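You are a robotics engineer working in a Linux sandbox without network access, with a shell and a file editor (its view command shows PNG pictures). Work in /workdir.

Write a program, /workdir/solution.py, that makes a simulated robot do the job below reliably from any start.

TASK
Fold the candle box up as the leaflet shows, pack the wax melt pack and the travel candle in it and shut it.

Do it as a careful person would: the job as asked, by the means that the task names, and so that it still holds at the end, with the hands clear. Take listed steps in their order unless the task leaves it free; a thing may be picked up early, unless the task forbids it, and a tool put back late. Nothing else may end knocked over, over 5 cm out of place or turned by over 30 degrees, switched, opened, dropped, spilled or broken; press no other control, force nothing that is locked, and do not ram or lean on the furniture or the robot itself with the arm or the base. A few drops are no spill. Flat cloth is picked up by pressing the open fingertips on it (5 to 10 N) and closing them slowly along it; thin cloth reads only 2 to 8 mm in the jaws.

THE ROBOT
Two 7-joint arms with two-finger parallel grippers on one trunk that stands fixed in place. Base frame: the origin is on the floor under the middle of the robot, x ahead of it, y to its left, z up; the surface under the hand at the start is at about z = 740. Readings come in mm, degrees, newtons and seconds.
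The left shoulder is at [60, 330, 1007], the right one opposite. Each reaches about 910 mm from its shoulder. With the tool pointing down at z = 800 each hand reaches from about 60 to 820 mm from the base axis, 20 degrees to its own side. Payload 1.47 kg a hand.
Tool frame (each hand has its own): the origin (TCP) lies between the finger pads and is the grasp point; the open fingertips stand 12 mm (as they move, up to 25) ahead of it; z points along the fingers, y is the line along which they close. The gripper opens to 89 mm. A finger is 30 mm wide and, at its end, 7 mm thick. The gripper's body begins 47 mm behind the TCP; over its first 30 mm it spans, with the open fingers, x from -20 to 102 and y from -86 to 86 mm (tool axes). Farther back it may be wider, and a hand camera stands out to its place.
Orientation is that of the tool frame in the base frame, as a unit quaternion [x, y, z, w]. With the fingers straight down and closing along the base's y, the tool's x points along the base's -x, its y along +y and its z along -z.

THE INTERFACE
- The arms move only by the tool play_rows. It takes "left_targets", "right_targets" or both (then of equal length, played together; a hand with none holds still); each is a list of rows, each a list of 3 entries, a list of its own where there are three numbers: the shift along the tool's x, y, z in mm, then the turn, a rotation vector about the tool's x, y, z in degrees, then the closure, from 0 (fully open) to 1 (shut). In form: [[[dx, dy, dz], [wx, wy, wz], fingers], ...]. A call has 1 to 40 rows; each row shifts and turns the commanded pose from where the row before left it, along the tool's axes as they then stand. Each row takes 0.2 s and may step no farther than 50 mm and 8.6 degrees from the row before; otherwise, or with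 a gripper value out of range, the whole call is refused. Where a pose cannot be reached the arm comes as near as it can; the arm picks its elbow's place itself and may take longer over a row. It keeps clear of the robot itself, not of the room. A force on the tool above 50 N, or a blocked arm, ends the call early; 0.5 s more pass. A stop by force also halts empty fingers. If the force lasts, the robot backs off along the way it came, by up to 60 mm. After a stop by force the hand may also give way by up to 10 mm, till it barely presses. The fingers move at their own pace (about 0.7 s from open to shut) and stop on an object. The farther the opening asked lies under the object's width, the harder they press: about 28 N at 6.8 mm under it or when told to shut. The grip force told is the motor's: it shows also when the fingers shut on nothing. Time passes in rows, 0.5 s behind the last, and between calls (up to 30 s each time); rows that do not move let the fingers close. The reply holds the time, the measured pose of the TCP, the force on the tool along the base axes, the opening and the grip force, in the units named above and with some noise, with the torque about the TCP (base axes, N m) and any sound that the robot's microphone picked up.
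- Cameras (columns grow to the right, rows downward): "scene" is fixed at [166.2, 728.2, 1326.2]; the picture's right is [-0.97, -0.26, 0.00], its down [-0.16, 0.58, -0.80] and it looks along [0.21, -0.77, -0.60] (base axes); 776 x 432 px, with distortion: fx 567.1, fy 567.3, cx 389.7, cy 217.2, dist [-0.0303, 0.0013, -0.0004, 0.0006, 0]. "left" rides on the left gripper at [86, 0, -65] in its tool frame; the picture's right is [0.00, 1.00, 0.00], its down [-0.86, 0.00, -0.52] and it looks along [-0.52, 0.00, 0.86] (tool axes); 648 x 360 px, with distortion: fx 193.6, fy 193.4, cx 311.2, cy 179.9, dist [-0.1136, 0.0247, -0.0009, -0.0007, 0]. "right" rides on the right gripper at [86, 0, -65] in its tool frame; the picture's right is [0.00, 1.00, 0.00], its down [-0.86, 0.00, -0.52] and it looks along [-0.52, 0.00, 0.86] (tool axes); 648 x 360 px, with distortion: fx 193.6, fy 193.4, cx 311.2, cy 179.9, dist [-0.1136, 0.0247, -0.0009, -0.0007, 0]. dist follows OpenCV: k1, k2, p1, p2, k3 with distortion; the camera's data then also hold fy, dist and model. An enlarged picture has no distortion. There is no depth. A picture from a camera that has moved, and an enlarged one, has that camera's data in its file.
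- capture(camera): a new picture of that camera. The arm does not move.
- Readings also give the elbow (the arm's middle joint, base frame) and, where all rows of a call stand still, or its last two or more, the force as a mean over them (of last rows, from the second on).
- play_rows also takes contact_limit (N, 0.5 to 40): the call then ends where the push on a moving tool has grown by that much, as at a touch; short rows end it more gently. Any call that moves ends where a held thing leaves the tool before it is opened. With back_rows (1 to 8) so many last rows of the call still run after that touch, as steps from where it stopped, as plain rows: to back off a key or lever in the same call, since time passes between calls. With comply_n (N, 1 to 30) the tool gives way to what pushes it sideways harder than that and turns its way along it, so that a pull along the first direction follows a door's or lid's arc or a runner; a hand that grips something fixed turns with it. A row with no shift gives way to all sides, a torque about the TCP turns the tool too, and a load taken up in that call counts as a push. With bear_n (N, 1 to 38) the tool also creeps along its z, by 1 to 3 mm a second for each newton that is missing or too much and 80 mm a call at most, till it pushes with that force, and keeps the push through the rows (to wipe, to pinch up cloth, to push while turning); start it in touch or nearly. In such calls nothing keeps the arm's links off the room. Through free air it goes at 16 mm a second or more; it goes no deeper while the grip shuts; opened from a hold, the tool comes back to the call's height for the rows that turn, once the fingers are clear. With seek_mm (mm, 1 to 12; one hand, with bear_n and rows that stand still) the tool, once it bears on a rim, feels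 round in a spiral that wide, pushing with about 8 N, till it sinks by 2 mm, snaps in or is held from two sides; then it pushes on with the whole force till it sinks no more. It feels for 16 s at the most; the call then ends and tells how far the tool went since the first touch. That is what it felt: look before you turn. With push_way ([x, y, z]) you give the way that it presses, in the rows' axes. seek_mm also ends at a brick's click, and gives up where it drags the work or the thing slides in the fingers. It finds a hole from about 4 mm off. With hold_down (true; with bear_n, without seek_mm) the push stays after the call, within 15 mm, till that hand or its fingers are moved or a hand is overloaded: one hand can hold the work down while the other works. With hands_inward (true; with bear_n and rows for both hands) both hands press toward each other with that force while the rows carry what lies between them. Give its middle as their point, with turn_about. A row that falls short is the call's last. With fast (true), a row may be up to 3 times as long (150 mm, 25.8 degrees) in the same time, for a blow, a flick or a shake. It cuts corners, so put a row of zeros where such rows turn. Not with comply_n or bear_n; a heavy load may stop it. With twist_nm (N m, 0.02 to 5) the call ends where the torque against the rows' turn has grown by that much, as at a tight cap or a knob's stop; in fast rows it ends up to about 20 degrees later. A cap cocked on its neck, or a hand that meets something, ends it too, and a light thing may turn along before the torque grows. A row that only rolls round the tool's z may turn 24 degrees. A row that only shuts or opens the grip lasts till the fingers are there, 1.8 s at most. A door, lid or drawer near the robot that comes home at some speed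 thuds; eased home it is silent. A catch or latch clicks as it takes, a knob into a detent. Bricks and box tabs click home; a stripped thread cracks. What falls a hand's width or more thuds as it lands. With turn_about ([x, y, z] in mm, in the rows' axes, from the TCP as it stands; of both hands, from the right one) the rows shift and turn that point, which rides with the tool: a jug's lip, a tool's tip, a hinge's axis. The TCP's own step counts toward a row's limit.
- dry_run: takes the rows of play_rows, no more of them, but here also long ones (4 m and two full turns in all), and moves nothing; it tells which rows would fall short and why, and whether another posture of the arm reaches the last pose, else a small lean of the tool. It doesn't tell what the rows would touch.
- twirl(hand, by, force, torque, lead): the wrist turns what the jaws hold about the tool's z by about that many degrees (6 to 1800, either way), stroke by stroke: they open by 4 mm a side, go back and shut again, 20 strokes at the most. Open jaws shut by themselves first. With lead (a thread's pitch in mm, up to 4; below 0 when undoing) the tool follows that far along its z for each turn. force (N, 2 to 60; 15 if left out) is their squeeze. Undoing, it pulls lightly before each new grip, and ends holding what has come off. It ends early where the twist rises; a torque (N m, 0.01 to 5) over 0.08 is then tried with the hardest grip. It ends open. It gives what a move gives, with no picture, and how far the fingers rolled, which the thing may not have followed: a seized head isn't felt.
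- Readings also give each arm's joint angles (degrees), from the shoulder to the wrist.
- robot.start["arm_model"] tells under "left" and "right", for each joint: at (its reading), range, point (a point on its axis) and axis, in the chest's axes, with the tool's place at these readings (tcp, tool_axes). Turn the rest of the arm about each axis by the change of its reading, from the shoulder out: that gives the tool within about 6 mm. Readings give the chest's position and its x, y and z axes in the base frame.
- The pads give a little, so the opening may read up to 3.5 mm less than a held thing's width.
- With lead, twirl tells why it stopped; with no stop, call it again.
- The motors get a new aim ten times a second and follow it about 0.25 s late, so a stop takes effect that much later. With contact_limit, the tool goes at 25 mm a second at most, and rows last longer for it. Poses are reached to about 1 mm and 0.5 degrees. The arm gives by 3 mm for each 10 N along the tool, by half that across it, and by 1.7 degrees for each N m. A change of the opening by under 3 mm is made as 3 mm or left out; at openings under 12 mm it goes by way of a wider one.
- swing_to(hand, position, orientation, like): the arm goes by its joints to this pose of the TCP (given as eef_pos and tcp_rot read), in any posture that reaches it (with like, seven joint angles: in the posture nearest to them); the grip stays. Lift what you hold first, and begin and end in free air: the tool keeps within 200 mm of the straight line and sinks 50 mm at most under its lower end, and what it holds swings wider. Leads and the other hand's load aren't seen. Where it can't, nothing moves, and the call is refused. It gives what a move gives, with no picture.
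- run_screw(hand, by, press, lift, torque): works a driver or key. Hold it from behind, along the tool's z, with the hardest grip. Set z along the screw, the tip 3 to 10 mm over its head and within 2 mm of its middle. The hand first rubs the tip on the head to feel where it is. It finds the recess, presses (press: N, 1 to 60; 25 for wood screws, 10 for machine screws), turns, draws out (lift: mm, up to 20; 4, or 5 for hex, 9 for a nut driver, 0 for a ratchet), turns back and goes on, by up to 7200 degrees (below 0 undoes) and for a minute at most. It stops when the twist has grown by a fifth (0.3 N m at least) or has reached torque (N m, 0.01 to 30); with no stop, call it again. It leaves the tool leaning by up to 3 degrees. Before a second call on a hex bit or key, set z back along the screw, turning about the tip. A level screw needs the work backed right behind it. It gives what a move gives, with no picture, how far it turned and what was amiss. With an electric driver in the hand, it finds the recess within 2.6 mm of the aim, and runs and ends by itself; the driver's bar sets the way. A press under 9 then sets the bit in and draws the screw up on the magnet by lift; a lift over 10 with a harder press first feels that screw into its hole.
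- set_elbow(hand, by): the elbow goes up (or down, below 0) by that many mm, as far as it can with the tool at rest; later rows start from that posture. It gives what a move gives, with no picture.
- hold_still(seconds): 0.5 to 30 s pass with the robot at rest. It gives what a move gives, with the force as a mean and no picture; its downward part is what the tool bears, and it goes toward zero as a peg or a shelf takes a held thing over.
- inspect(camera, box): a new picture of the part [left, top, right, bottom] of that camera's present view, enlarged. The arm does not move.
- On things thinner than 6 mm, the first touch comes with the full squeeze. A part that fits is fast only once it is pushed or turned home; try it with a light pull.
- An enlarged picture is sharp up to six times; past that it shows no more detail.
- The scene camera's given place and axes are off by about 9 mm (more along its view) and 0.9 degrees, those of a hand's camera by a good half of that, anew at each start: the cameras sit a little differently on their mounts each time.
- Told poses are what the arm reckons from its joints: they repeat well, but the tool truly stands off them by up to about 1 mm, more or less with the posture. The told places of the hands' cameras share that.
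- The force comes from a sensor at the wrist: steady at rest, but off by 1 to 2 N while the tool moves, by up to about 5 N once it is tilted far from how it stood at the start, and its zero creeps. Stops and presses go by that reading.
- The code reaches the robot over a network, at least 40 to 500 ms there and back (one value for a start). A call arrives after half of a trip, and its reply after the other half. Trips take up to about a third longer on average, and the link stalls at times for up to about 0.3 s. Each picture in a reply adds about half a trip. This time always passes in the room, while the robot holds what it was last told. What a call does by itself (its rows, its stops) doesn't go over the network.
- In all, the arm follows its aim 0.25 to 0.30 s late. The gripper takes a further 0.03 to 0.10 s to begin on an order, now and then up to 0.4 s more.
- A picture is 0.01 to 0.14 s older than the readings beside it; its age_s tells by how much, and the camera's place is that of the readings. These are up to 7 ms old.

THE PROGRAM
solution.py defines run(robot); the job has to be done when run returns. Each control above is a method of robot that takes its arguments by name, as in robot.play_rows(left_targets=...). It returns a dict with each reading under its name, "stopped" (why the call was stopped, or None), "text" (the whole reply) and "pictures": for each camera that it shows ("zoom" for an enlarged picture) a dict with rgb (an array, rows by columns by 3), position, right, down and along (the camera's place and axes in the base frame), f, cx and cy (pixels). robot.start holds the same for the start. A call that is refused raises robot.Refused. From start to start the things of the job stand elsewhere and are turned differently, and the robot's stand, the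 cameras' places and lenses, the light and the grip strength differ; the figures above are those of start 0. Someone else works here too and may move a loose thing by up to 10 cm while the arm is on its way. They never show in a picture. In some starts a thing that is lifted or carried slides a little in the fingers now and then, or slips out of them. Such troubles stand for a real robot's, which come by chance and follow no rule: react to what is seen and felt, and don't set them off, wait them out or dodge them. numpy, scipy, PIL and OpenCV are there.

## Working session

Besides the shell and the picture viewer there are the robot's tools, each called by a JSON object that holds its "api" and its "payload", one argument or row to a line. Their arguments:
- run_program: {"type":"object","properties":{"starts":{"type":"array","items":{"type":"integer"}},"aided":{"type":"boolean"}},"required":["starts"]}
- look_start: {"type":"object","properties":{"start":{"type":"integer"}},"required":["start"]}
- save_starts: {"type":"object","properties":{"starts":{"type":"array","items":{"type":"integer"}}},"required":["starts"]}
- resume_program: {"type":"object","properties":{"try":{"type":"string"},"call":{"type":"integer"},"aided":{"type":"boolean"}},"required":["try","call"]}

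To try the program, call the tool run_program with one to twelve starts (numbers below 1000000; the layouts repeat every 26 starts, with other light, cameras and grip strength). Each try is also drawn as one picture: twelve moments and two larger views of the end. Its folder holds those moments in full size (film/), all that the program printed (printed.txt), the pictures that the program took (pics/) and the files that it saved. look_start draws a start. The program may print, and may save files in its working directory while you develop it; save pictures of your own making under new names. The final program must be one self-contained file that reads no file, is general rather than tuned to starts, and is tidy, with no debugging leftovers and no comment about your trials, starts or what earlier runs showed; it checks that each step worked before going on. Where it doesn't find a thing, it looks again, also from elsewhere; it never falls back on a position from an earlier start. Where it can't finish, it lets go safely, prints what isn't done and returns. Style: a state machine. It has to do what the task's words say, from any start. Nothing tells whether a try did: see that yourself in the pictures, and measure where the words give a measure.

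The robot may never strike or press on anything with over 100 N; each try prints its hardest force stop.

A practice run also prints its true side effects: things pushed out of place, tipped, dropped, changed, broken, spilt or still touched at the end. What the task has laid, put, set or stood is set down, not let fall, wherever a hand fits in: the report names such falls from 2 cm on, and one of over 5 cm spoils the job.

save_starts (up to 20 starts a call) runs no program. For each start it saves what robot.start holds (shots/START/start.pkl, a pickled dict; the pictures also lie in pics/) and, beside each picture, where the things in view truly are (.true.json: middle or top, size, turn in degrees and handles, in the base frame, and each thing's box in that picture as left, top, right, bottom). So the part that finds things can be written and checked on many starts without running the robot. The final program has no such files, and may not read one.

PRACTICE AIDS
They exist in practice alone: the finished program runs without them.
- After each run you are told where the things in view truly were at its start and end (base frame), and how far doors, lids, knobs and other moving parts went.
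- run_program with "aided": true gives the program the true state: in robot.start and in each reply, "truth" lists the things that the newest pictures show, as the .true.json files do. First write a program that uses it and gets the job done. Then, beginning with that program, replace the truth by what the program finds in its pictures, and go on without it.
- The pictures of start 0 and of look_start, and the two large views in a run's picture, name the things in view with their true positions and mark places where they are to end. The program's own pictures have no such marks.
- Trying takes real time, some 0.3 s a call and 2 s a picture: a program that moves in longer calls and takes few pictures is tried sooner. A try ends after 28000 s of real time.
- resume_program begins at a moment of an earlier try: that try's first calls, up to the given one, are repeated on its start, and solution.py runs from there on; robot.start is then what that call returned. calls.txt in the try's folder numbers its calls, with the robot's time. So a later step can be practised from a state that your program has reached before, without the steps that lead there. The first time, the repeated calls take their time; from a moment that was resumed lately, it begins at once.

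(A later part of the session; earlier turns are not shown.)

```bash
cd /workdir; cat dev/exp_fan.py; cat src/build.sh; cat src/dev_tail.py
```

```text
import json
def start_number(s):
    p = s.robot.start['pictures']; key = np.concatenate([np.array(p[c]['rgb']).mean((0, 1)) for c in ('left', 'right', 'scene')])
    m = json.load(open('/workdir/dev/startkeys.json')); return int(min(m, key=lambda n: np.abs(m[n] - key).sum()))
def corners(s, tag=''):
    t = getattr(s, 'truth', {}).get('yellow t-shirt')
    if t and 'own_corners' in t and not isinstance(s, Rehearsal): s.log('    c', tag, *[s.to_box(vec(*c)).round().astype(int) for c in t['own_corners'][1:3]], 'L', s.tip(s.left).round().astype(int))
def snap(s, name):
    if isinstance(s, Rehearsal) or not hasattr(s, 'log'): return
    for h in s.hands:
        r = s.call('capture', camera=h.name); cv2.imwrite(f'x_{name}_{h.name}.png', np.array(r['pictures'][h.name]['rgb']).astype(np.uint8)[..., ::-1])
def fan(s):
    real = hasattr(s, 'log') and not isinstance(s, Rehearsal)
    v = (start_number(s) // 26 - 2) % 3 if real else 0
    if real: s.log('START', start_number(s), 'variant', v)
    pull, high = ((7, 45), (11, 45), (7, 22))[v]
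    left, right = s.hands; caught = s.to_box(s.snag); side = np.sign(caught[0]); notch = vec(side * 62, 217, 0)
    def over_cloth(height, width, spot=None): return s.way((caught if spot is None else spot) + height * UP, tool(90, 12, 90), width)
    holding = tool(180, 25, -90); spot = (-side * 79, 165)
    s.approach({left: over_cloth(120, 60), right: s.way((spot[0], 120, 110), holding, 0)})
    s.locate(); caught = s.to_box(s.snag); corners(s, 'start %s' % caught)
    s.move(left, over_cloth(45, 60)); s.move(left, over_cloth(5, 60), contact_limit=6, step=4)
    height = s.tip(left)[2]
    s.move(left, *(over_cloth(height - sink, width) for sink, width in enumerate(np.linspace(48, 0, 4))))
    s.move(left, over_cloth(height + 10, 0), step=2); corners(s, 'pinched')
    s.hold(right, spot, holding, 24)
    def outward(angle): return vec(side * sind(angle), cosd(angle), 0)
    for reach in (15, 45):
        s.move(left, over_cloth(min(high, 10 + reach), 0, notch + reach * outward(60)), step=6); corners(s, reach)
    for angle in (60, 60, 72, 86, 86, 68, 50, 32, 15, 15, 40, 65, 88, 88, 60, 30):
        reach = np.linalg.norm((s.tip(left) - notch)[:2])
        if reach > 150 or (real and left.width < 0.8): break
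        way = over_cloth(high, 0, notch + reach * outward(angle))
        s.move(left, *divide(left.aim, way, 8), bear_n=pull, push_way=(way.axes.T @ s.along(*outward(angle))).tolist())
        corners(s, 'a%d' % angle)
    snap(s, 'out')
    s.move(left, over_cloth(70, 0, notch + 50 * outward(60)), step=15); corners(s, 'back')
    s.move(left, over_cloth(90, 0), step=15); corners(s, 'above')
    s.move(left, over_cloth(135, 0), step=8, contact_limit=5); corners(s, 'up'); snap(s, 'up')
    s.move(left, over_cloth(70, 0), step=15); s.move(left, over_cloth(25, 0), step=12); s.move(left, over_cloth(25, 50), over_cloth(25, 50)); s.rise(130, left, right); corners(s, 'end')
    return 'done'
Job.crease_near_side = fan
Job.rehearse = lambda s, state: setattr(s, 'script', Rehearsal(s).plan(state))
#!/bin/sh
# build.sh final | build.sh "truth=True, stop='x'"
cd /workdir/src
cat p1_base.py p2_vision.py p3_job.py > ../solution.py
if [ "$1" != final ]; then cat dev_tail.py >> ../solution.py; echo "CONFIG = dict($1)" >> ../solution.py; fi
python -m py_compile ../solution.py


# ============================================================================ DEV HARNESS
import pickle, time, os, traceback
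np.set_printoptions(precision=1, suppress=True, linewidth=250)
SHORT = {'left side':'LS','right side':'RS','left front ear':'LFE','right front ear':'RFE','left back ear':'LBE','right back ear':'RBE','front wall':'FW','wall top':'WT','inner wall':'IW','back wall':'BW','lid':'LID','left lid wing':'LW','right lid wing':'RW','lid flap':'FL'}
def hinge_of(name, m):
    near, far = ('right', 'left') if m > 0 else ('left', 'right')
    n = name.replace(near, 'near').replace(far, 'far').replace(' side', '').replace('lid wing', 'wing').replace('lid flap', 'flap')
    return {'front wall': 'front', 'wall top': 'top', 'inner wall': 'inner', 'back wall': 'back'}.get(n, n)
_fit_box = fit_box; FITS = []
def fit_box(*a, **k):
    FITS.append(_fit_box(*a, **k)); return FITS[-1]
class Dev(Job):
    last = property(lambda s: max(FITS, key=lambda f: np.divide(*f.agreement.sum(axis=0) + (0, 30))))
    TRUTH = False; STOP = None
    def __init__(s, robot):
        s.lines = []; s.n = 0; s.truth = {}; s.shown = {}; s.state = '-'; s.t0 = time.time(); s.shots = []; s.nlook = 0
        for t in robot.start.get('truth') or []: s.truth[t['name']] = t
        Job.__init__(s, robot)
    def log(s, *a):
        s.lines.append(re.sub(r'\. ', ' ', re.sub(r'\[ +', '[', re.sub(r' +', ' ', ' '.join(str(x) for x in a)))).replace('.]', ']'))
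        open('log.txt', 'w').write('\n'.join(s.lines) + '\n')
    def call(s, control, **k):
        s.n += 1
        q0 = s.readings.get(str(k.get('hand')) + '_joint angles')
        try: r = Job.call(s, control, **k)
        except Failed as e: s.log('#%d' % s.n, control, 'REFUSED', e); s.n -= 1; raise
        s.cur = {t['name']: t for t in r.get('truth') or []}; s.truth.update(s.cur)
        if control == 'capture':
            s.shots.append({a: b for a, b in s.readings.items() if a not in ('pictures', 'arm_model')} | {'picture': r['pictures'][k['camera']], 'camera': k['camera']})
            return r
        out = []
        for name, v in s.cur.items():
            if 'now' in v and name[11:] in SHORT:
                key = SHORT[name[11:]]
                if abs(v['now'] - s.shown.get(key, 0)) >= 1.5: out.append('%s=%.0f' % (key, v['now'])); s.shown[key] = v['now']
        fs = bs = ''
        for name in ('yellow t-shirt', 'towel', 'box leaflet', 'wax melt pack', 'travel candle'):
            if name in s.cur:
                c = vec(*s.cur[name]['centre'])
                if np.abs(c - s.shown.setdefault('_' + name, c)).max() > 3: out.append('%s%s' % (name[-6:], c.round().astype(int))); s.shown['_' + name] = c
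        tee = s.cur.get('yellow t-shirt')
        if tee and 'own_corners' in tee:
            c = np.array(tee['own_corners'], float); c0 = s.shown.setdefault('_c0', c); d = np.linalg.norm(c - c0, axis=1)
            if np.abs(d - s.shown.setdefault('_cd', d)).max() > 5: out.append('tee%s' % d.round().astype(int)); s.shown['_cd'] = d
        if 'mirror' in s.box:
            b = s.cur.get('candle box')
            if b:
                v = np.r_[s.to_box(vec(*b['centre'])) - (0, 0, 1.3), (b['yaw'] - s.box['yaw'] + 180) % 360 - 180, b['tilt']]
                if np.abs(v).max() > 1.6: bs = 'box%s' % v.round().astype(int)
            for h in (s.front, s.rear):
                if np.linalg.norm(h.force) > 1.5: fs += ' %s%s@%s' % ('F' if h is s.front else 'K', s.push(h), s.tip(h).round().astype(int))
                if 1 < h.width < 12 or (h.width > 12 and h.read('gripper_force') > 3): fs += ' w%.1f' % h.width
        for h in s.hands:
            mg = np.minimum(h.joints - h.chain.low, h.chain.high - h.joints)
            if (mg.min() < 8 or abs(h.joints[5]) < 15) and (h.name + '_targets' in k): fs += ' %sq%s' % (h.name[0], h.joints.round().astype(int))
        extra = [l[:330 if 'short' in l else 130] for l in r['text'].split('\n') if any(w in l for w in ('leant', 'sound', 'heard', 'click', 'short', 'stopped', 'itself'))]
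        if any('short' in e for e in extra): extra.append('qL%s qR%s' % (s.left.joints, s.right.joints))
        h = s.right
        if control != 'hold_still' and ('right_targets' in k or k.get('hand') == 'right'):
            _, _, P, A = h.chain.forward(h.joints); m = -P[3, 1] + 85 * abs(A[3, 1]) + 55 - h.chain.side_room
            if m > 15 or any('leant' in e for e in extra): extra.append('WALL+%.0f %s' % (m, h.joints.round()))
        if control == 'swing_to' and (r['stopped'] or np.abs(vec(*k['like']) - r[k['hand'] + '_joint angles']).max() > 12): extra.append('%s -> %s at %s' % (q0, vec(*k['like']), r[k['hand'] + '_joint angles']))
        who = ''.join('F' if h is s.front else 'K' for h in s.hands if h.name + '_targets' in k or k.get('hand') == h.name)
        what = {'play_rows': 'bear' if 'bear_n' in k else '', 'hold_still': 'wait', 'swing_to': 'swing'}[control]
        line = [f for f in traceback.extract_stack() if f.name in STATES or f.name in ('fold_side', 'fold_ears', 'pack', 'lift_far_edge', 'let_go')]
        s.log('#%d t%.0f' % (s.n, r['t']), 'L%d' % line[-1].lineno if line else '', who + what, fs, ' '.join(out), bs, '; '.join(extra))
        return r
    def true_box(s):
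        t = s.truth; c = t.get('candle box')
        if not c: return None
        b = dict(s.box); m = b.get('mirror', 1)
        for name, v in t.items():
            if 'now' in v and name[11:] in SHORT: b[hinge_of(name[11:], m)] = v['now']
        yaw, o = c['yaw'], vec(*c['centre'][:2]); P, Q = [(0, 0)], [o]
        L = {'left side': (-69, 0), 'right side': (69, 0), 'front wall': (0, -64), 'back wall': (0, 64)}
        if abs(b['back']) < 4 and abs(b['lid']) < 4: L.update({'lid': (0, 103), 'lid flap': (0, 221)})
        for k, p in L.items():
            if 'candle box ' + k in s.fresh: P.append(p); Q.append(s.fresh['candle box ' + k]['pivot'][:2])
        b['rise'] = 0.
        if s.state == 'crease_near_side' and c['tilt'] > 0:
            b['rise'] = float(np.degrees(np.arcsin((c['centre'][2] - 741.3) / 69))); b['near'] = 0.
        P, Q = np.array(P, float), np.array(Q, float); P[:, 0] = m * 69 + (P[:, 0] - m * 69) * cosd(b['rise'])
        if len(P) >= 4:
            H = (P - P.mean(0)).T @ (Q - Q.mean(0)); yaw = np.degrees(np.arctan2(H[0, 1] - H[1, 0], H[0, 0] + H[1, 1]))
        o = Q.mean(0) - turn(UP, yaw)[:2, :2] @ P.mean(0)
        b.update(x=o[0], y=o[1], yaw=yaw); return b
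    def look(s, *hands):
        s.shots = []; before = dict(s.box); views = Job.look(s, *hands); s.fresh = {}
        for shot in s.shots: s.fresh.update({t['name']: t for t in shot.get('truth') or []})
        s.nlook += 1
        pickle.dump(dict(shots=s.shots, state=s.state, box=before, loose=getattr(s, 'loose', None), forms=list(getattr(s, 'forms', ())), true=s.true_box(), truth=s.truth, call=s.n,
                         cams={h.name: (c.error.copy(), c.white) for h, c in s.cameras.items()}), open('look_%03d.pkl' % s.nlook, 'wb'))
        return views
    def compare(s, tag, keys=()):
        t = s.true_box()
        if t is None: return s.log(tag, vec(s.box['x'], s.box['y'], s.box['yaw']), {k: round(s.box[k]) for k in keys})
        d = box_axes(s.box).T @ (s.box['x'] - t['x'], s.box['y'] - t['y'], 0)
        s.log(tag, vec(d[0], d[1], (s.box['yaw'] - t['yaw'] + 180) % 360 - 180), ' '.join('%s %.0f/%.0f' % (k, s.box[k], t[k]) for k in keys))
    def locate(s, *forms, **loose):
        s.loose = loose; s.forms = forms; FITS.clear()
        if not s.TRUTH:
            try: views = Job.locate(s, *forms, **loose)
            except Failed: s.log('  loc%d %.2f' % (s.nlook, np.divide(*s.last.agreement.sum(0)))); raise
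            finally: s.loose = None
            s.compare('  loc%d %.2f' % (s.nlook, np.divide(*s.last.agreement.sum(0))), [*loose, *(k for k in ('near wing', 'flap', 'inner') if forms and k in forms[0])]); return views
        prior = dict(s.box); s.step_back, keep = (lambda: (_ for _ in ()).throw(Failed('unsure'))), s.step_back
        got = []; s.look = lambda *h: got.append(Dev.look(s, *h)) or got[-1]
        try: Job.locate(s, *forms, **loose); s.compare('  shadow%d' % s.nlook, loose)
        except Failed: s.log('  shadow%d unsure' % s.nlook)
        del s.look, s.step_back; s.loose = None
        t = s.true_box(); s.box = prior; s.box.update({k: t[k] for k in ('x', 'y', 'yaw', *loose, *(forms[0] if forms else ()))})
        return got[-1]
    def calibrate(s, views):
        ok = Job.calibrate(s, views); s.compare('calib %s' % ok); s.log(*(c.error for c in s.cameras.values()))
        tp = pickle.load(open('/workdir/dev/trueposes.pkl', 'rb')); s.layout = min(range(26), key=lambda n: np.linalg.norm(np.subtract(tp[n][0][:2], (s.box['x'], s.box['y']))) + abs((tp[n][1] - s.box['yaw'] + 180) % 360 - 180)); s.log('layout', s.layout); return ok
    def seek(s, item, *hands):
        Job.seek(s, item, *hands); p = s.places[item.name]; t = s.truth.get(item.name)
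        if t: s.log('  seek', item.name, vec(p['x'] - t['centre'][0], p['y'] - t['centre'][1], (p['yaw'] - t['yaw'] + 90) % 180 - 90))
    def save(s):
        pickle.dump(dict(box=s.box, items=s.places, packed=s.packed, edge=s.edge, snag=s.snag, cloths=s.cloths, region=s.region, room=s.right.chain.side_room, model={k: s.robot.start.get(k) for k in ('arm_model',)},
                         cams={h.name: (c.error, c.white) for h, c in s.cameras.items()}, joints={h.name: h.joints for h in s.hands}, aims={h.name: tuple(h.aim) for h in s.hands}, state=s.state, n=s.n, truth=s.truth, shown=s.shown), open('state_%03d.pkl' % s.n, 'wb'))
    def restore(s, d):
        s.box, s.edge, s.cloths, s.region, s.right.chain.side_room, s.n = d['box'], d['edge'], d.get('cloths') or (d['middle'] - 262, d['middle'] + 262), d['region'], d['room'], d['n']
        s.box.setdefault('pitch', 0.); s.snag = d.get('snag')
        s.places, s.packed = d['items'], d.get('packed', {'pack_candle': [WAX.name], 'tuck_wings': [WAX.name, CANDLE.name]}.get(d['state'], []))
        s.front, s.rear = s.hands[::s.box['mirror']]; s.truth = d['truth'] | s.truth; s.shown = d['shown']; s.saved = d['cams']
        if not CONFIG.get('foreign'):
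            for h in s.hands: h.aim = Way(*d['aims'][h.name])
    def view(s, hand, picture):
        if hand not in s.cameras and hasattr(s, 'saved'):
            c = s.cameras[hand] = Camera(picture); c.error, c.white = s.saved[hand.name]
        return Job.view(s, hand, picture)
STATES = [k for k, f in vars(Job).items() if callable(f) and f.__code__.co_argcount == 1 and k not in ('run', 'packing_step', 'free_place', 'in_the_way')]
def wrap(name):
    def f(s):
        if s.STOP == name: s.log('STOP'); s.state = name; s.save(); return 'done'
        s.state = name; s.log('==', name, '#%d t%.0f real%.0f' % (s.n, s.readings['t'], time.time() - s.t0), '' if s.snag is None else s.snag); s.save()
        fault = CONFIG.get('inject', {}).get(getattr(s, 'layout', None))
        if fault == 'flap_out' and name == 'tuck_flap' and not hasattr(s, 'faulted'):
            s.faulted = True; at = lambda z: s.way((0, -33, z), tool(180), 0); s.script = []
            s.move(s.front, at(130), at(95)); s.move(s.front, at(52), step=4); s.wait(5); s.rise(130, s.front); return 'check_lid'
        try: return getattr(Job, name)(s)
        except Failed as e: s.log('FAILED', e); raise
    return f
for _k in STATES: setattr(Dev, _k, wrap(_k))
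def run(robot):
    Dev.TRUTH, Dev.STOP, Dev.TRIES = CONFIG.get('truth', False), CONFIG.get('stop'), CONFIG.get('tries', 3)
    state = 'survey'
    if 'resume' in CONFIG:
        d = pickle.load(open(CONFIG['resume'], 'rb')); robot.start.update(d['model']); state = CONFIG.get('state', d['state'])
    s = Dev(robot); s.log('wall clock', time.strftime('%H:%M:%S', time.gmtime()))
    if 'resume' in CONFIG: s.restore(d)
    try: s.run(state)
    except Exception: s.log(traceback.format_exc()); raise
    finally: s.log('end real%.0f' % (time.time() - s.t0), time.strftime('%H:%M:%S', time.gmtime()), 'edge', s.edge, s.cloths, {k: round(v) for k, v in s.shown.items() if k[0] != '_'})
```

```bash
cd /workdir; sh src/build.sh "truth=False, tries=1"; cat dev/exp_fan.py >> solution.py; python -m py_compile solution.py && echo ok
```

```text
ok
```

```bash
cd /workdir; cat src/p3_job.py | head -330
```

```text
# ---------------------------------------------------------------------------- the workbench

class Bench(Body):
    """The hands at the box: keeps track of it and turns box-frame places into waypoints."""

    def __init__(self, robot):
        super().__init__(robot)
        self.cameras = {}
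        self.box = dict.fromkeys([*HINGES, "rise", "pitch"], 0.0)
        self.front, self.rear = self.hands
        self.places, self.packed, self.lid_pressed = {}, [], False
        self.edge = self.cloths = self.region = self.snag = None
        self.turned = 0

    def to_base(self, point):
        return vec(self.box["x"], self.box["y"], TABLE) + box_axes(self.box) @ point

    def to_box(self, point):
        return box_axes(self.box).T @ (point - self.to_base((0, 0, 0)))

    def along(self, *direction):
        return box_axes(self.box) @ direction

    def way(self, point, axes, width, offset=None):
        """The waypoint that has a point of the tool (else its tip's middle) at a point of the box."""
        offset = (0, 0, tip_depth(width)) if offset is None else offset
        return Way(self.to_base(point - axes @ offset),
                   box_axes(self.box) @ axes * (1, self.box["mirror"], 1), closure(width))

    def pad_way(self, point, axes, width, side, x=0.0):
        """Likewise for the tip of the pad that lies toward one side."""
        return self.way(point, axes, width, (x, np.sign(axes[:, 1] @ side) * width / 2, tip_depth(width)))

    def pivoted(self, way, point, axis, angle):
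        """A waypoint turned about a line of the box frame."""
        axes, centre = box_axes(self.box), self.to_base(point)
        spin = axes @ turn(axis, angle) @ axes.T
        return Way(centre + spin @ (way.position - centre), spin @ way.axes, way.closure)

    def tip(self, hand, x=0.0):
        return self.to_box(hand.position + hand.axes @ (x, 0, tip_depth(hand.width)))

    def push(self, hand):
        """The force that the hand exerts, in the box frame."""
        return -box_axes(self.box).T @ hand.force

    def view(self, hand, picture):
        if hand not in self.cameras:
            self.cameras[hand] = Camera(picture)
        return View(self.cameras[hand], picture, self.left.solids() + self.right.solids())

    def look(self, *hands):
        return [self.view(hand, self.call("capture", camera=hand.name)["pictures"][hand.name])
                for hand in hands or self.hands]

    def step_back(self):
        """Lifts the hands that are in free air, for another view."""
        for hand in self.hands:
            if hand.position[2] > TABLE + 85:
                with suppress(Failed):
                    self.move(hand, hand.shifted(50 * UP))

    def locate(self, *forms, **loose):
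        """Measures the box's place and the hinges named, which may be off by the degrees given.

        Of the forms given, it takes the one that matches best.
        """
        guesses = [{**self.box, **form} for form in forms] or [self.box]
        folded = [key for key in HINGES if any(guess[key] > 3 for guess in guesses)]
        spread = {"x": 12, "y": 12, "yaw": 6, "pitch": 0.3, "rise": 0.5, **dict.fromkeys(folded, 2.5), **loose}
        steps = {"x": 32, "y": 32, "yaw": 12, **{key: off for key, off in loose.items() if off > 5}}

        def best_fit(**place):
            fits = [(fit_box(views, start, spread), guess) for guess in ({**each, **place} for each in guesses)
                    for start in (guess, match_box(views, guess, steps))]
            return max(fits, key=lambda pair: np.divide(*pair[0].agreement.sum(axis=0) + (0, 30)))
        for _ in range(3):
            views = self.look()
            fit, guess = best_fit()
            if loose and np.hypot(fit.box["x"] - guess["x"], fit.box["y"] - guess["y"]) > 10:
                fit, guess = best_fit(**{key: fit.box[key] for key in ("x", "y", "yaw")})
            matched, telling = fit.agreement.sum(axis=0)
            if matched > 0.6 * telling and max(fit.doubt[key] for key in ("x", "y", "yaw")) < 1:
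                self.box = {**guess, **{key: fit.box[key] for key in ("x", "y", "yaw", *loose)}}
                return
            self.step_back()
        raise Failed("the box was not to be made out")

    def end_of(self, hand):
        """The sign of Y on the side from which a hand comes."""
        return -1 if hand is self.front else 1

    def side_hands(self, place):
        """The hands for the near and the far side of a box at this place, so that the arms do not cross."""
        beyond = place["y"] - 200 * box_axes({**self.box, **place})[1, 0]
        return self.hands[::-1] if beyond > 0 else self.hands

    def unpacked(self):
        return [item for item in (WAX, CANDLE) if item.name not in self.packed]

    def item_corners(self):
        """The corners of the items that were seen on the table."""
        return [corner for item in self.unpacked() if item.name in self.places
                for corner in placed(item.shape, self.places[item.name])]

    def clear_stretch(self):
        """A y at which a finger has room beside the far edge."""
        things = [self.to_box(corner)[:2] for corner in self.item_corners()]

        def room(y):
            return min([40] + [np.linalg.norm(thing - (-122, y)) for thing in things]) - abs(y - 5) / 20
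        return max(range(-40, 46, 5), key=room)

    def work_place(self, best, nearest_edge, half_width):
        """Where to work on the box: between the cloths, at the best x that edge and items allow."""
        mirror = self.box["mirror"]
        nearest_item = min((x for x, _, _ in self.item_corners()), default=np.inf)
        least, most = np.add(self.cloths, (325, -225) if mirror > 0 else (222, -302))
        return {"x": max(self.edge + nearest_edge, min(best, nearest_item - half_width - 10)),
                "y": min(max(0, least), most), "yaw": 90.0 + 90 * mirror}

    def hold(self, hand, point, axes, force, height=2 * HALF):
        """Keeps a point pressed down with the shut fingers, and looks whether it is the right one."""
        self.move(hand, *(self.way((*point, height + z), axes, 0) for z in (55, 20, 9, 4)))
        self.bear(hand, force, -UP, stay=True)
        self.require(self.push(hand)[2] < -force / 2, "the holding hand found nothing to press on")
        self.locate()
        self.require(np.linalg.norm(self.tip(hand)[:2] - point) < 12, "the box has moved")

    def stand_on(self, hand, force, sideways):
        """Keeps a hand pressed down, its arm eased till it pushes sideways only as much as given."""
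        self.bear(hand, force, -UP, stay=True)
        for _ in range(4):
            excess = self.push(hand)[:2] - sideways
            if np.linalg.norm(excess) < 1.5:
                break
            self.bear(hand, force, -UP, 1.0, stay=True, shift=self.along(*-excess / 1.2, 0))

    def pinch(self, hand, way, thickness=2 * HALF):
        """Shuts the fingers and makes sure of what is between them."""
        self.move(hand, way._replace(closure=1.0))
        self.check_pinch(hand, thickness)

    def check_pinch(self, hand, thickness=2 * HALF):
        self.require(thickness - 1.5 < hand.width < thickness + 2,
                     f"the {hand.name} hand's fingers are {hand.width:.1f} mm apart, not {thickness:.1f}")

    def feel(self, hand, way_at, depth, direction, force, stiffness):
        """Goes deeper or back along a line till the hand pushes with about this force."""
        idle = self.push(hand) @ direction
        for _ in range(6):
            self.move(hand, *[way_at(depth)] * 2, step=4)
            missing = force - (self.push(hand) @ direction - idle)
            if abs(missing) < 1.2:
                return depth
            depth += np.clip(missing / stiffness, -4, 4)
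        raise Failed("the finger did not find its touch")

    def let_go(self):
        """Sets down what is held, opens the fingers and takes both hands away, upward."""
        for hand in self.hands:
            hand.aim_where_it_is()
            try:
                if hand.width > 40 and closure(hand.width) < hand.aim.closure - 0.02:
                    self.move(hand, hand.shifted(-70 * UP), contact_limit=3, step=4)
                if hand.position[2] < TABLE + 200:
                    width = min(hand.width + 12, OPEN) if hand.width > 1 else 0
                    self.move(hand, *[hand.shifted(width=width)] * 3)
                    self.move(hand, hand.shifted(-45 * hand.axes[:, 2]), step=12)
                self.rise(180, hand)
            except Failed as trouble:
                print(f"The {hand.name} hand could not draw back fully: {trouble}.")


def lid_frame(back, lid=0.0):
    """The lid's hinge, the direction along the lid and its inner face's normal."""
    angle = back + lid
    return (vec(0, FLOOR_Y + WALL * cosd(back), HALF + WALL * sind(back)),
            vec(0, cosd(angle), sind(angle)), vec(0, -sind(angle), cosd(angle)))


def lid_point(back, lid, x, along, inward):
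    hinge, direction, normal = lid_frame(back, lid)
    return hinge + x * X + along * direction + inward * normal


# ---------------------------------------------------------------------------- the job

class Job(Bench):
    """The states: each is a method that returns the name of the next one."""

    TRIES = 4
    AFTER_TROUBLE = {"free_blank": "check_snag", "fold_front_wall": "check_front_wall", "tuck_wings": "check_lid",
                     "raise_lid": "check_lid", "tuck_flap": "check_lid", "press_lid": "check_lid"}

    def run(self, state="survey"):
        tries = Counter()
        while state != "done":
            tries[state] += 1
            if tries[state] > self.TRIES * (3 if state.startswith(("check", "make")) else 1):
                print(f"Not done: {state.replace('_', ' ')} and the steps after it.")
                return
            try:
                if state != "survey":
                    self.rehearse(state)
                state = getattr(self, state)()
            except Failed as trouble:
                print(f"{state}: {trouble}.")
                self.let_go()
                state = self.AFTER_TROUBLE.get(state, state)
        print("The box is folded, packed and shut.")

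    def rehearse(self, state):
        """Learns a state's waypoints. At the near side the hand is turned round if that is much easier."""
        self.turned = 0
        self.script = Rehearsal(self).plan(state)
        if state.endswith("near_side"):
            self.turned = 180
            script = Rehearsal(self).plan(state)
            if self.effort(script) + 15 < self.effort(self.script):
                self.script = script
            else:
                self.turned = 0

    # -- finding things

    def survey(self):
        """Finds the blank and the items, and from the blank's views how the cameras sit."""
        pictures = self.readings.get("pictures") or {}
        at_start = all(hand.name in pictures for hand in self.hands)
        sights = [[self.view(hand, pictures[hand.name]) for hand in self.hands] if at_start else self.look()]
        for swivel in (175, 270, 175, 90, 175, 270):
            match, x, y, _ = find_blank(sights[-1])
            self.spread_hands(*((x, y) if match > 0.4 else (440, 60)), swivel)
            sights = sights[-2:] + [self.look()]
            if len(sights) == 3 and swivel == 270 and self.calibrate(sum(sights, [])):
                break
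        else:
            raise Failed("the blank was not found")
        views = sum(sights, [])
        mirror = self.box["mirror"] = 1 if cosd(self.box["yaw"]) < 0 else -1
        self.front, self.rear = self.hands[::mirror]
        self.edge, right, left = work_area(views, self.box)
        self.cloths, self.snag = (right, left), find_snag(views, self.box)
        self.right.chain.side_room = 506 - (left + right) / 2
        x, y = PLAN[..., 0], PLAN[..., 1]
        self.region = (x > self.edge) & (x < self.edge + 400) & (y > right - 80) & (y < left + 100)
        for item in (WAX, CANDLE):
            place = find_item(item, views, self.region)
            if place:
                self.places[item.name] = place
        return "crease_near_side"

    def spread_hands(self, x, y, swivel):
        """Poses both hands over a spot, their cameras turned so far from the robot by way of inboard."""
        ahead, apart, height = {90: (0, 190, 260), 175: (45, 165, 220), 270: (0, 120, 160)}[swivel]
        self.approach({hand: Way(vec(max(x, 420) + ahead, min(y, 90) + side * apart, TABLE + height),
                                 tool(180 + side * swivel), 0.0)
                       for hand, side in zip(self.hands, (1, -1))})

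    def calibrate(self, views):
        """Fits the blank and both cameras' mounts to views of it; tells whether they all agree."""
        cameras = list(self.cameras.values())
        for camera in cameras:
            camera.error[:] = 0
        match, x, y, yaw = find_blank(views)
        guess = {**self.box, "x": x, "y": y, "yaw": yaw, "mirror": 1}
        fit = fit_box(views, guess, {"x": 20, "y": 20, "yaw": 6}, cameras, (14, 12, 9, 6, 4, 3, 3))
        self.box = fit.box
        return match > 0.3 and len(fit.agreement) > 4 and all(a > 0.6 * b for a, b in fit.agreement)

    # -- leaflet, step 2: the sides

    def crease_near_side(self):
        """Holds the near side flat and lifts the rest, so that the side then stands off the table."""
        holder, hand = self.side_hands(self.box)
        y, end = self.clear_stretch(), self.end_of(hand)
        holding, axes = tool(90 * end + self.turned, 12, -45 * end), tool(90 * end, 4, 180)
        self.approach({holder: self.way((88, y, 110), holding, 0), hand: self.way((-85, y, 110), axes, 70)})
        self.locate(near=8)
        self.hold(holder, (88, y), holding, 25)
        self.box.update(rise=max(self.box["near"], 0), near=0.0)
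        for _ in range(3):
            self.lift_far_edge(hand, axes, y)
            self.box["rise"] = 12.0
            self.locate(rise=8)
            if self.box["rise"] > 7:
                self.rise(100, holder)
                self.box.update(near=self.box["rise"], rise=0.0)
                return "fold_near_side"
        self.box.update(near=self.box["rise"], rise=0.0)
        raise Failed("the blank's far edge slid off the finger")

    def lift_far_edge(self, hand, axes, y):
        """Presses a pad against the far edge and takes it along, upward, by friction."""
        length = 2 * FLOOR_X + SIDE

        def at(radius, height, angle=0.0):
            point = (FLOOR_X - radius * cosd(angle), y, height + radius * sind(angle))
            return self.pad_way(point, axes, 70, -X)
        low = max(self.box["rise"] - 1.0, 0) if self.box["rise"] > 2 else 0
        self.move(hand, *(at(length + 8, z, low) for z in (45, 15, 6, 6)))
        height = 0 if low else -self.feel(hand, lambda depth: at(length + 8, -depth), -1, -UP, 2.5, 3.3)
        radius = length - self.feel(hand, lambda depth: at(length - depth, height, low), 4, X, 7.5, 1.3)
        self.move(hand, *(at(radius, height, angle) for angle in np.linspace(low, 36, 12)))
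        self.wait(1.5)
        self.move(hand, *(at(radius, height, angle) for angle in (32, 28, 24, 20)),
                  at(length + 18, height, 20), self.way((-90, y, 135), axes, 70))

    def fold_near_side(self):
        hand, holder = self.side_hands(self.box)
        self.fold_side("near", 1, hand, holder, 30 * self.end_of(hand))
        return "crease_far_side" if self.snag is None else "free_blank"

    def near_wall(self, end, height, width):
        """A hand astride the near wall, its camera toward one end."""
        lean = 90 - self.box["near"] - 2
        point = vec(FLOOR_X, -10 * end, HALF) + height * vec(sind(lean), 0, cosd(lean))
        return self.way(point, tool(90 * end, lean, 0), width)

    def free_blank(self):
        """Pinches the cloth in which the blank's end is caught, and draws the blank out of it."""
        left, right = self.hands
        end = self.end_of(left)
        wall, caught = partial(self.near_wall, -end), self.to_box(self.snag)

        def over_cloth(height, width):
            return self.way(caught + height * UP, tool(90 * end, 12, 90 * end), width)
```

{"api": "run_program", "payload": {
  "starts": [54,80,106,56,82,108,77,103,129],
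  "aided": true
}}

```text
start 54: the program ran to its end; ended at 117 s after 52 calls; force stops 0; side effects: none; picture: runs/076_start54/film.png
truly, at the start (base frame, mm): candle box middle [404.0, 38.0, 742.0], turned 15.0 degrees; wax melt pack middle [552.0, -231.0, 752.0], turned 91.0 degrees; candle box inside top [404.0, 40.0, 743.0], turned 15.0 degrees; travel candle middle [553.0, 74.0, 754.0], turned -53.0 degrees; candle box right lid wing middle [437.0, 218.0, 743.0], turned to -0.0 degrees (shut 90.0, open 0.0); candle box right back ear middle [468.0, 141.0, 742.0], turned to -0.0 degrees (shut 90.0, open 0.0); candle box lid middle [362.0, 195.0, 743.0], turned to 0.2 degrees (shut 90.0, open 0.0); yellow t-shirt middle [390.0, 336.0, 768.0], its own corners (two of the hem, then the upper outer ends) [[327.0, 354.0, 742.0], [356.0, 267.0, 741.0], [386.0, 240.0, 741.0], [346.0, 418.0, 741.0]], the middle of its top edge [490.0, 315.0, 742.0], 21% lying open; candle box back wall middle [382.0, 119.0, 742.0], turned to 0.4 degrees (shut 90.0, open 0.0); candle box lid flap middle [343.0, 266.0, 744.0], turned to -0.0 degrees (shut 90.0, open 0.0); candle box right side middle [490.0, 61.0, 742.0], turned to -0.0 degrees (shut 90.0, open 0.0); candle box left lid wing middle [285.0, 177.0, 743.0], turned to -0.0 degrees (shut 90.0, open 0.0); candle box left back ear middle [297.0, 96.0, 742.0], turned to -0.0 degrees (shut 90.0, open 0.0); candle box inner wall middle [438.0, -87.0, 742.0], turned to 0.0 degrees (shut 90.0, open 0.0); towel middle [419.0, -361.0, 759.0], its own corners [[326.0, -364.0, 741.0], [409.0, -405.0, 741.0], [543.0, -382.0, 741.0], [490.0, -356.0, 772.0]], 20% lying open; candle box wall top middle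 [432.0, -65.0, 742.0], turned to 0.0 degrees (shut 90.0, open 0.0)
truly, at the end (base frame, mm): candle box middle [414.0, 46.0, 746.0], turned 19.0 degrees; wax melt pack middle [552.0, -231.0, 752.0], turned 91.0 degrees; travel candle middle [554.0, 74.0, 754.0], turned -53.0 degrees; candle box left lid wing middle [287.0, 177.0, 743.0], turned to 9.2 degrees (shut 90.0, open 0.0); yellow t-shirt middle [409.0, 339.0, 765.0], its own corners (two of the hem, then the upper outer ends) [[375.0, 277.0, 743.0], [403.0, 291.0, 762.0], [407.0, 267.0, 741.0], [363.0, 429.0, 741.0]], the middle of its top edge [515.0, 311.0, 743.0], 22% lying open; candle box left back ear middle [304.0, 97.0, 744.0], turned to 1.4 degrees (shut 90.0, open 0.0); candle box lid middle [363.0, 200.0, 746.0], turned to -0.0 degrees (shut 90.0, open 0.0); candle box lid flap middle [339.0, 270.0, 746.0], turned to 0.6 degrees (shut 90.0, open 0.0); candle box right lid wing middle [436.0, 227.0, 752.0], turned to -0.1 degrees (shut 90.0, open 0.0); candle box back wall middle [388.0, 125.0, 746.0], turned to -0.1 degrees (shut 90.0, open 0.0); candle box right back ear middle [471.0, 153.0, 753.0], turned to -0.0 degrees (shut 90.0, open 0.0); candle box left side middle [330.0, 18.0, 743.0], turned to 8.7 degrees (shut 90.0, open 0.0); candle box right side middle [498.0, 74.0, 753.0], turned to 0.9 degrees (shut 90.0, open 0.0); candle box left front ear middle [358.0, -63.0, 743.0], turned to 0.6 degrees (shut 90.0, open 0.0); candle box front wall middle [441.0, -34.0, 746.0], turned to -0.0 degrees (shut 90.0, open 0.0); candle box wall top middle [448.0, -55.0, 746.0], turned to -0.0 degrees (shut 90.0, open 0.0)
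truly, parts that move: candle box right lid wing turns from 90 (shut) to 0 (open) degrees: -0 at the start, -0.1 to -0 on the way, -0.1 at the end; candle box right back ear turns from 90 (shut) to 0 (open) degrees: -0 at the start, -0 to -0 on the way, -0 at the end; candle box lid turns from 90 (shut) to 0 (open) degrees: 0.2 at the start, -1 to 11.2 on the way, -0 at the end; candle box back wall turns from 90 (shut) to 0 (open) degrees: 0.4 at the start, -3.2 to 1.5 on the way, -0.1 at the end; candle box lid flap turns from 90 (shut) to 0 (open) degrees: -0 at the start, -0 to 1.5 on the way, 0.6 at the end; candle box right side turns from 90 (shut) to 0 (open) degrees: -0 at the start, -0 to 0.9 on the way, 0.9 at the end; candle box left lid wing turns from 90 (shut) to 0 (open) degrees: -0 at the start, -0 to 30.2 on the way, 9.2 at the end; candle box left back ear turns from 90 (shut) to 0 (open) degrees: -0 at the start, -0 to 6.8 on the way, 1.4 at the end
The box is folded, packed and shut.

start 80: the program ran to its end; ended at 64 s after 33 calls; force stops 0; side effects: none; picture: runs/076_start80/film.png
truly, at the start (base frame, mm): candle box middle [404.0, 38.0, 742.0], turned 15.0 degrees; wax melt pack middle [552.0, -231.0, 752.0], turned 91.0 degrees; candle box inside top [404.0, 40.0, 743.0], turned 15.0 degrees; travel candle middle [553.0, 74.0, 754.0], turned -53.0 degrees; candle box back wall middle [382.0, 119.0, 742.0], turned to 0.4 degrees (shut 90.0, open 0.0); candle box lid middle [362.0, 195.0, 743.0], turned to 0.2 degrees (shut 90.0, open 0.0); towel middle [419.0, -361.0, 759.0], its own corners [[326.0, -364.0, 741.0], [409.0, -405.0, 741.0], [543.0, -382.0, 741.0], [490.0, -356.0, 772.0]], 20% lying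 open; candle box left back ear middle [297.0, 96.0, 742.0], turned to -0.0 degrees (shut 90.0, open 0.0); candle box left lid wing middle [285.0, 177.0, 743.0], turned to -0.0 degrees (shut 90.0, open 0.0); candle box inner wall middle [438.0, -87.0, 742.0], turned to 0.0 degrees (shut 90.0, open 0.0); candle box right back ear middle [468.0, 141.0, 742.0], turned to -0.0 degrees (shut 90.0, open 0.0); candle box right lid wing middle [437.0, 218.0, 743.0], turned to -0.0 degrees (shut 90.0, open 0.0); candle box wall top middle [432.0, -65.0, 742.0], turned to 0.0 degrees (shut 90.0, open 0.0); candle box lid flap middle [343.0, 266.0, 744.0], turned to -0.0 degrees (shut 90.0, open 0.0); candle box left side middle [319.0, 15.0, 742.0], turned to -0.0 degrees (shut 90.0, open 0.0); candle box left front ear middle [341.0, -67.0, 742.0], turned to 0.1 degrees (shut 90.0, open 0.0)
truly, at the end (base frame, mm): candle box middle [406.0, 29.0, 742.0], turned 20.0 degrees; wax melt pack middle [552.0, -231.0, 752.0], turned 91.0 degrees; candle box inside top [406.0, 31.0, 744.0], turned 20.0 degrees; travel candle middle [553.0, 74.0, 754.0], turned -53.0 degrees; candle box left lid wing middle [277.0, 158.0, 743.0], turned to 0.9 degrees (shut 90.0, open 0.0); yellow t-shirt middle [387.0, 332.0, 765.0], its own corners (two of the hem, then the upper outer ends) [[318.0, 350.0, 742.0], [371.0, 263.0, 741.0], [377.0, 233.0, 741.0], [346.0, 418.0, 741.0]], the middle of its top edge [488.0, 309.0, 742.0], 21% lying open; candle box lid middle [352.0, 182.0, 743.0], turned to 0.1 degrees (shut 90.0, open 0.0); candle box left back ear middle [295.0, 78.0, 743.0], turned to 0.0 degrees (shut 90.0, open 0.0); candle box lid flap middle [327.0, 252.0, 744.0], turned to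 1.5 degrees (shut 90.0, open 0.0); candle box right lid wing middle [426.0, 211.0, 743.0], turned to 0.0 degrees (shut 90.0, open 0.0); candle box back wall middle [378.0, 108.0, 743.0], turned to 0.1 degrees (shut 90.0, open 0.0); candle box left side middle [323.0, 0.0, 742.0], turned to 1.0 degrees (shut 90.0, open 0.0); candle box right back ear middle [462.0, 137.0, 743.0], turned to -0.0 degrees (shut 90.0, open 0.0); candle box right side middle [490.0, 59.0, 742.0], turned to -0.0 degrees (shut 90.0, open 0.0); candle box left front ear middle [351.0, -80.0, 742.0], turned to 0.1 degrees (shut 90.0, open 0.0); candle box front wall middle [434.0, -50.0, 742.0], turned to 0.1 degrees (shut 90.0, open 0.0)
truly, parts that move: candle box back wall turns from 90 (shut) to 0 (open) degrees: 0.4 at the start, -0.6 to 0.7 on the way, 0.1 at the end; candle box lid turns from 90 (shut) to 0 (open) degrees: 0.2 at the start, -1 to 0.7 on the way, 0.1 at the end; candle box left back ear turns from 90 (shut) to 0 (open) degrees: -0 at the start, -0 to -0 on the way, 0 at the end; candle box left lid wing turns from 90 (shut) to 0 (open) degrees: -0 at the start, -0 to 1.5 on the way, 0.9 at the end; candle box inner wall turns from 90 (shut) to 0 (open) degrees: 0 at the start, 0 to 0 on the way, 0 at the end; candle box right back ear turns from 90 (shut) to 0 (open) degrees: -0 at the start, -0 to -0 on the way, -0 at the end; candle box right lid wing turns from 90 (shut) to 0 (open) degrees: -0 at the start, -0 to -0 on the way, 0 at the end; candle box wall top turns from 90 (shut) to 0 (open) degrees: 0 at the start, 0 to 0 on the way, 0 at the end
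crease_near_side: the box was not to be made out.
Not done: crease near side and the steps after it.

start 106: the program ran to its end; ended at 58 s after 33 calls; force stops 0; side effects: none; picture: runs/076_start106/film.png
truly, at the start (base frame, mm): candle box middle [404.0, 38.0, 742.0], turned 15.0 degrees; wax melt pack middle [552.0, -231.0, 752.0], turned 91.0 degrees; candle box inside top [404.0, 40.0, 743.0], turned 15.0 degrees; travel candle middle [553.0, 74.0, 754.0], turned -53.0 degrees; candle box back wall middle [382.0, 119.0, 742.0], turned to 0.4 degrees (shut 90.0, open 0.0); towel middle [419.0, -361.0, 759.0], its own corners [[326.0, -364.0, 741.0], [409.0, -405.0, 741.0], [543.0, -382.0, 741.0], [490.0, -356.0, 772.0]], 20% lying open; candle box lid middle [362.0, 195.0, 743.0], turned to 0.2 degrees (shut 90.0, open 0.0); candle box left back ear middle [297.0, 96.0, 742.0], turned to -0.0 degrees (shut 90.0, open 0.0); candle box inner wall middle [438.0, -87.0, 742.0], turned to 0.0 degrees (shut 90.0, open 0.0); candle box right back ear middle [468.0, 141.0, 742.0], turned to -0.0 degrees (shut 90.0, open 0.0); candle box left lid wing middle [285.0, 177.0, 743.0], turned to -0.0 degrees (shut 90.0, open 0.0); candle box wall top middle [432.0, -65.0, 742.0], turned to 0.0 degrees (shut 90.0, open 0.0); candle box left side middle [319.0, 15.0, 742.0], turned to -0.0 degrees (shut 90.0, open 0.0); candle box right lid wing middle [437.0, 218.0, 743.0], turned to -0.0 degrees (shut 90.0, open 0.0); candle box left front ear middle [341.0, -67.0, 742.0], turned to 0.1 degrees (shut 90.0, open 0.0); candle box right side middle [490.0, 61.0, 742.0], turned to -0.0 degrees (shut 90.0, open 0.0)
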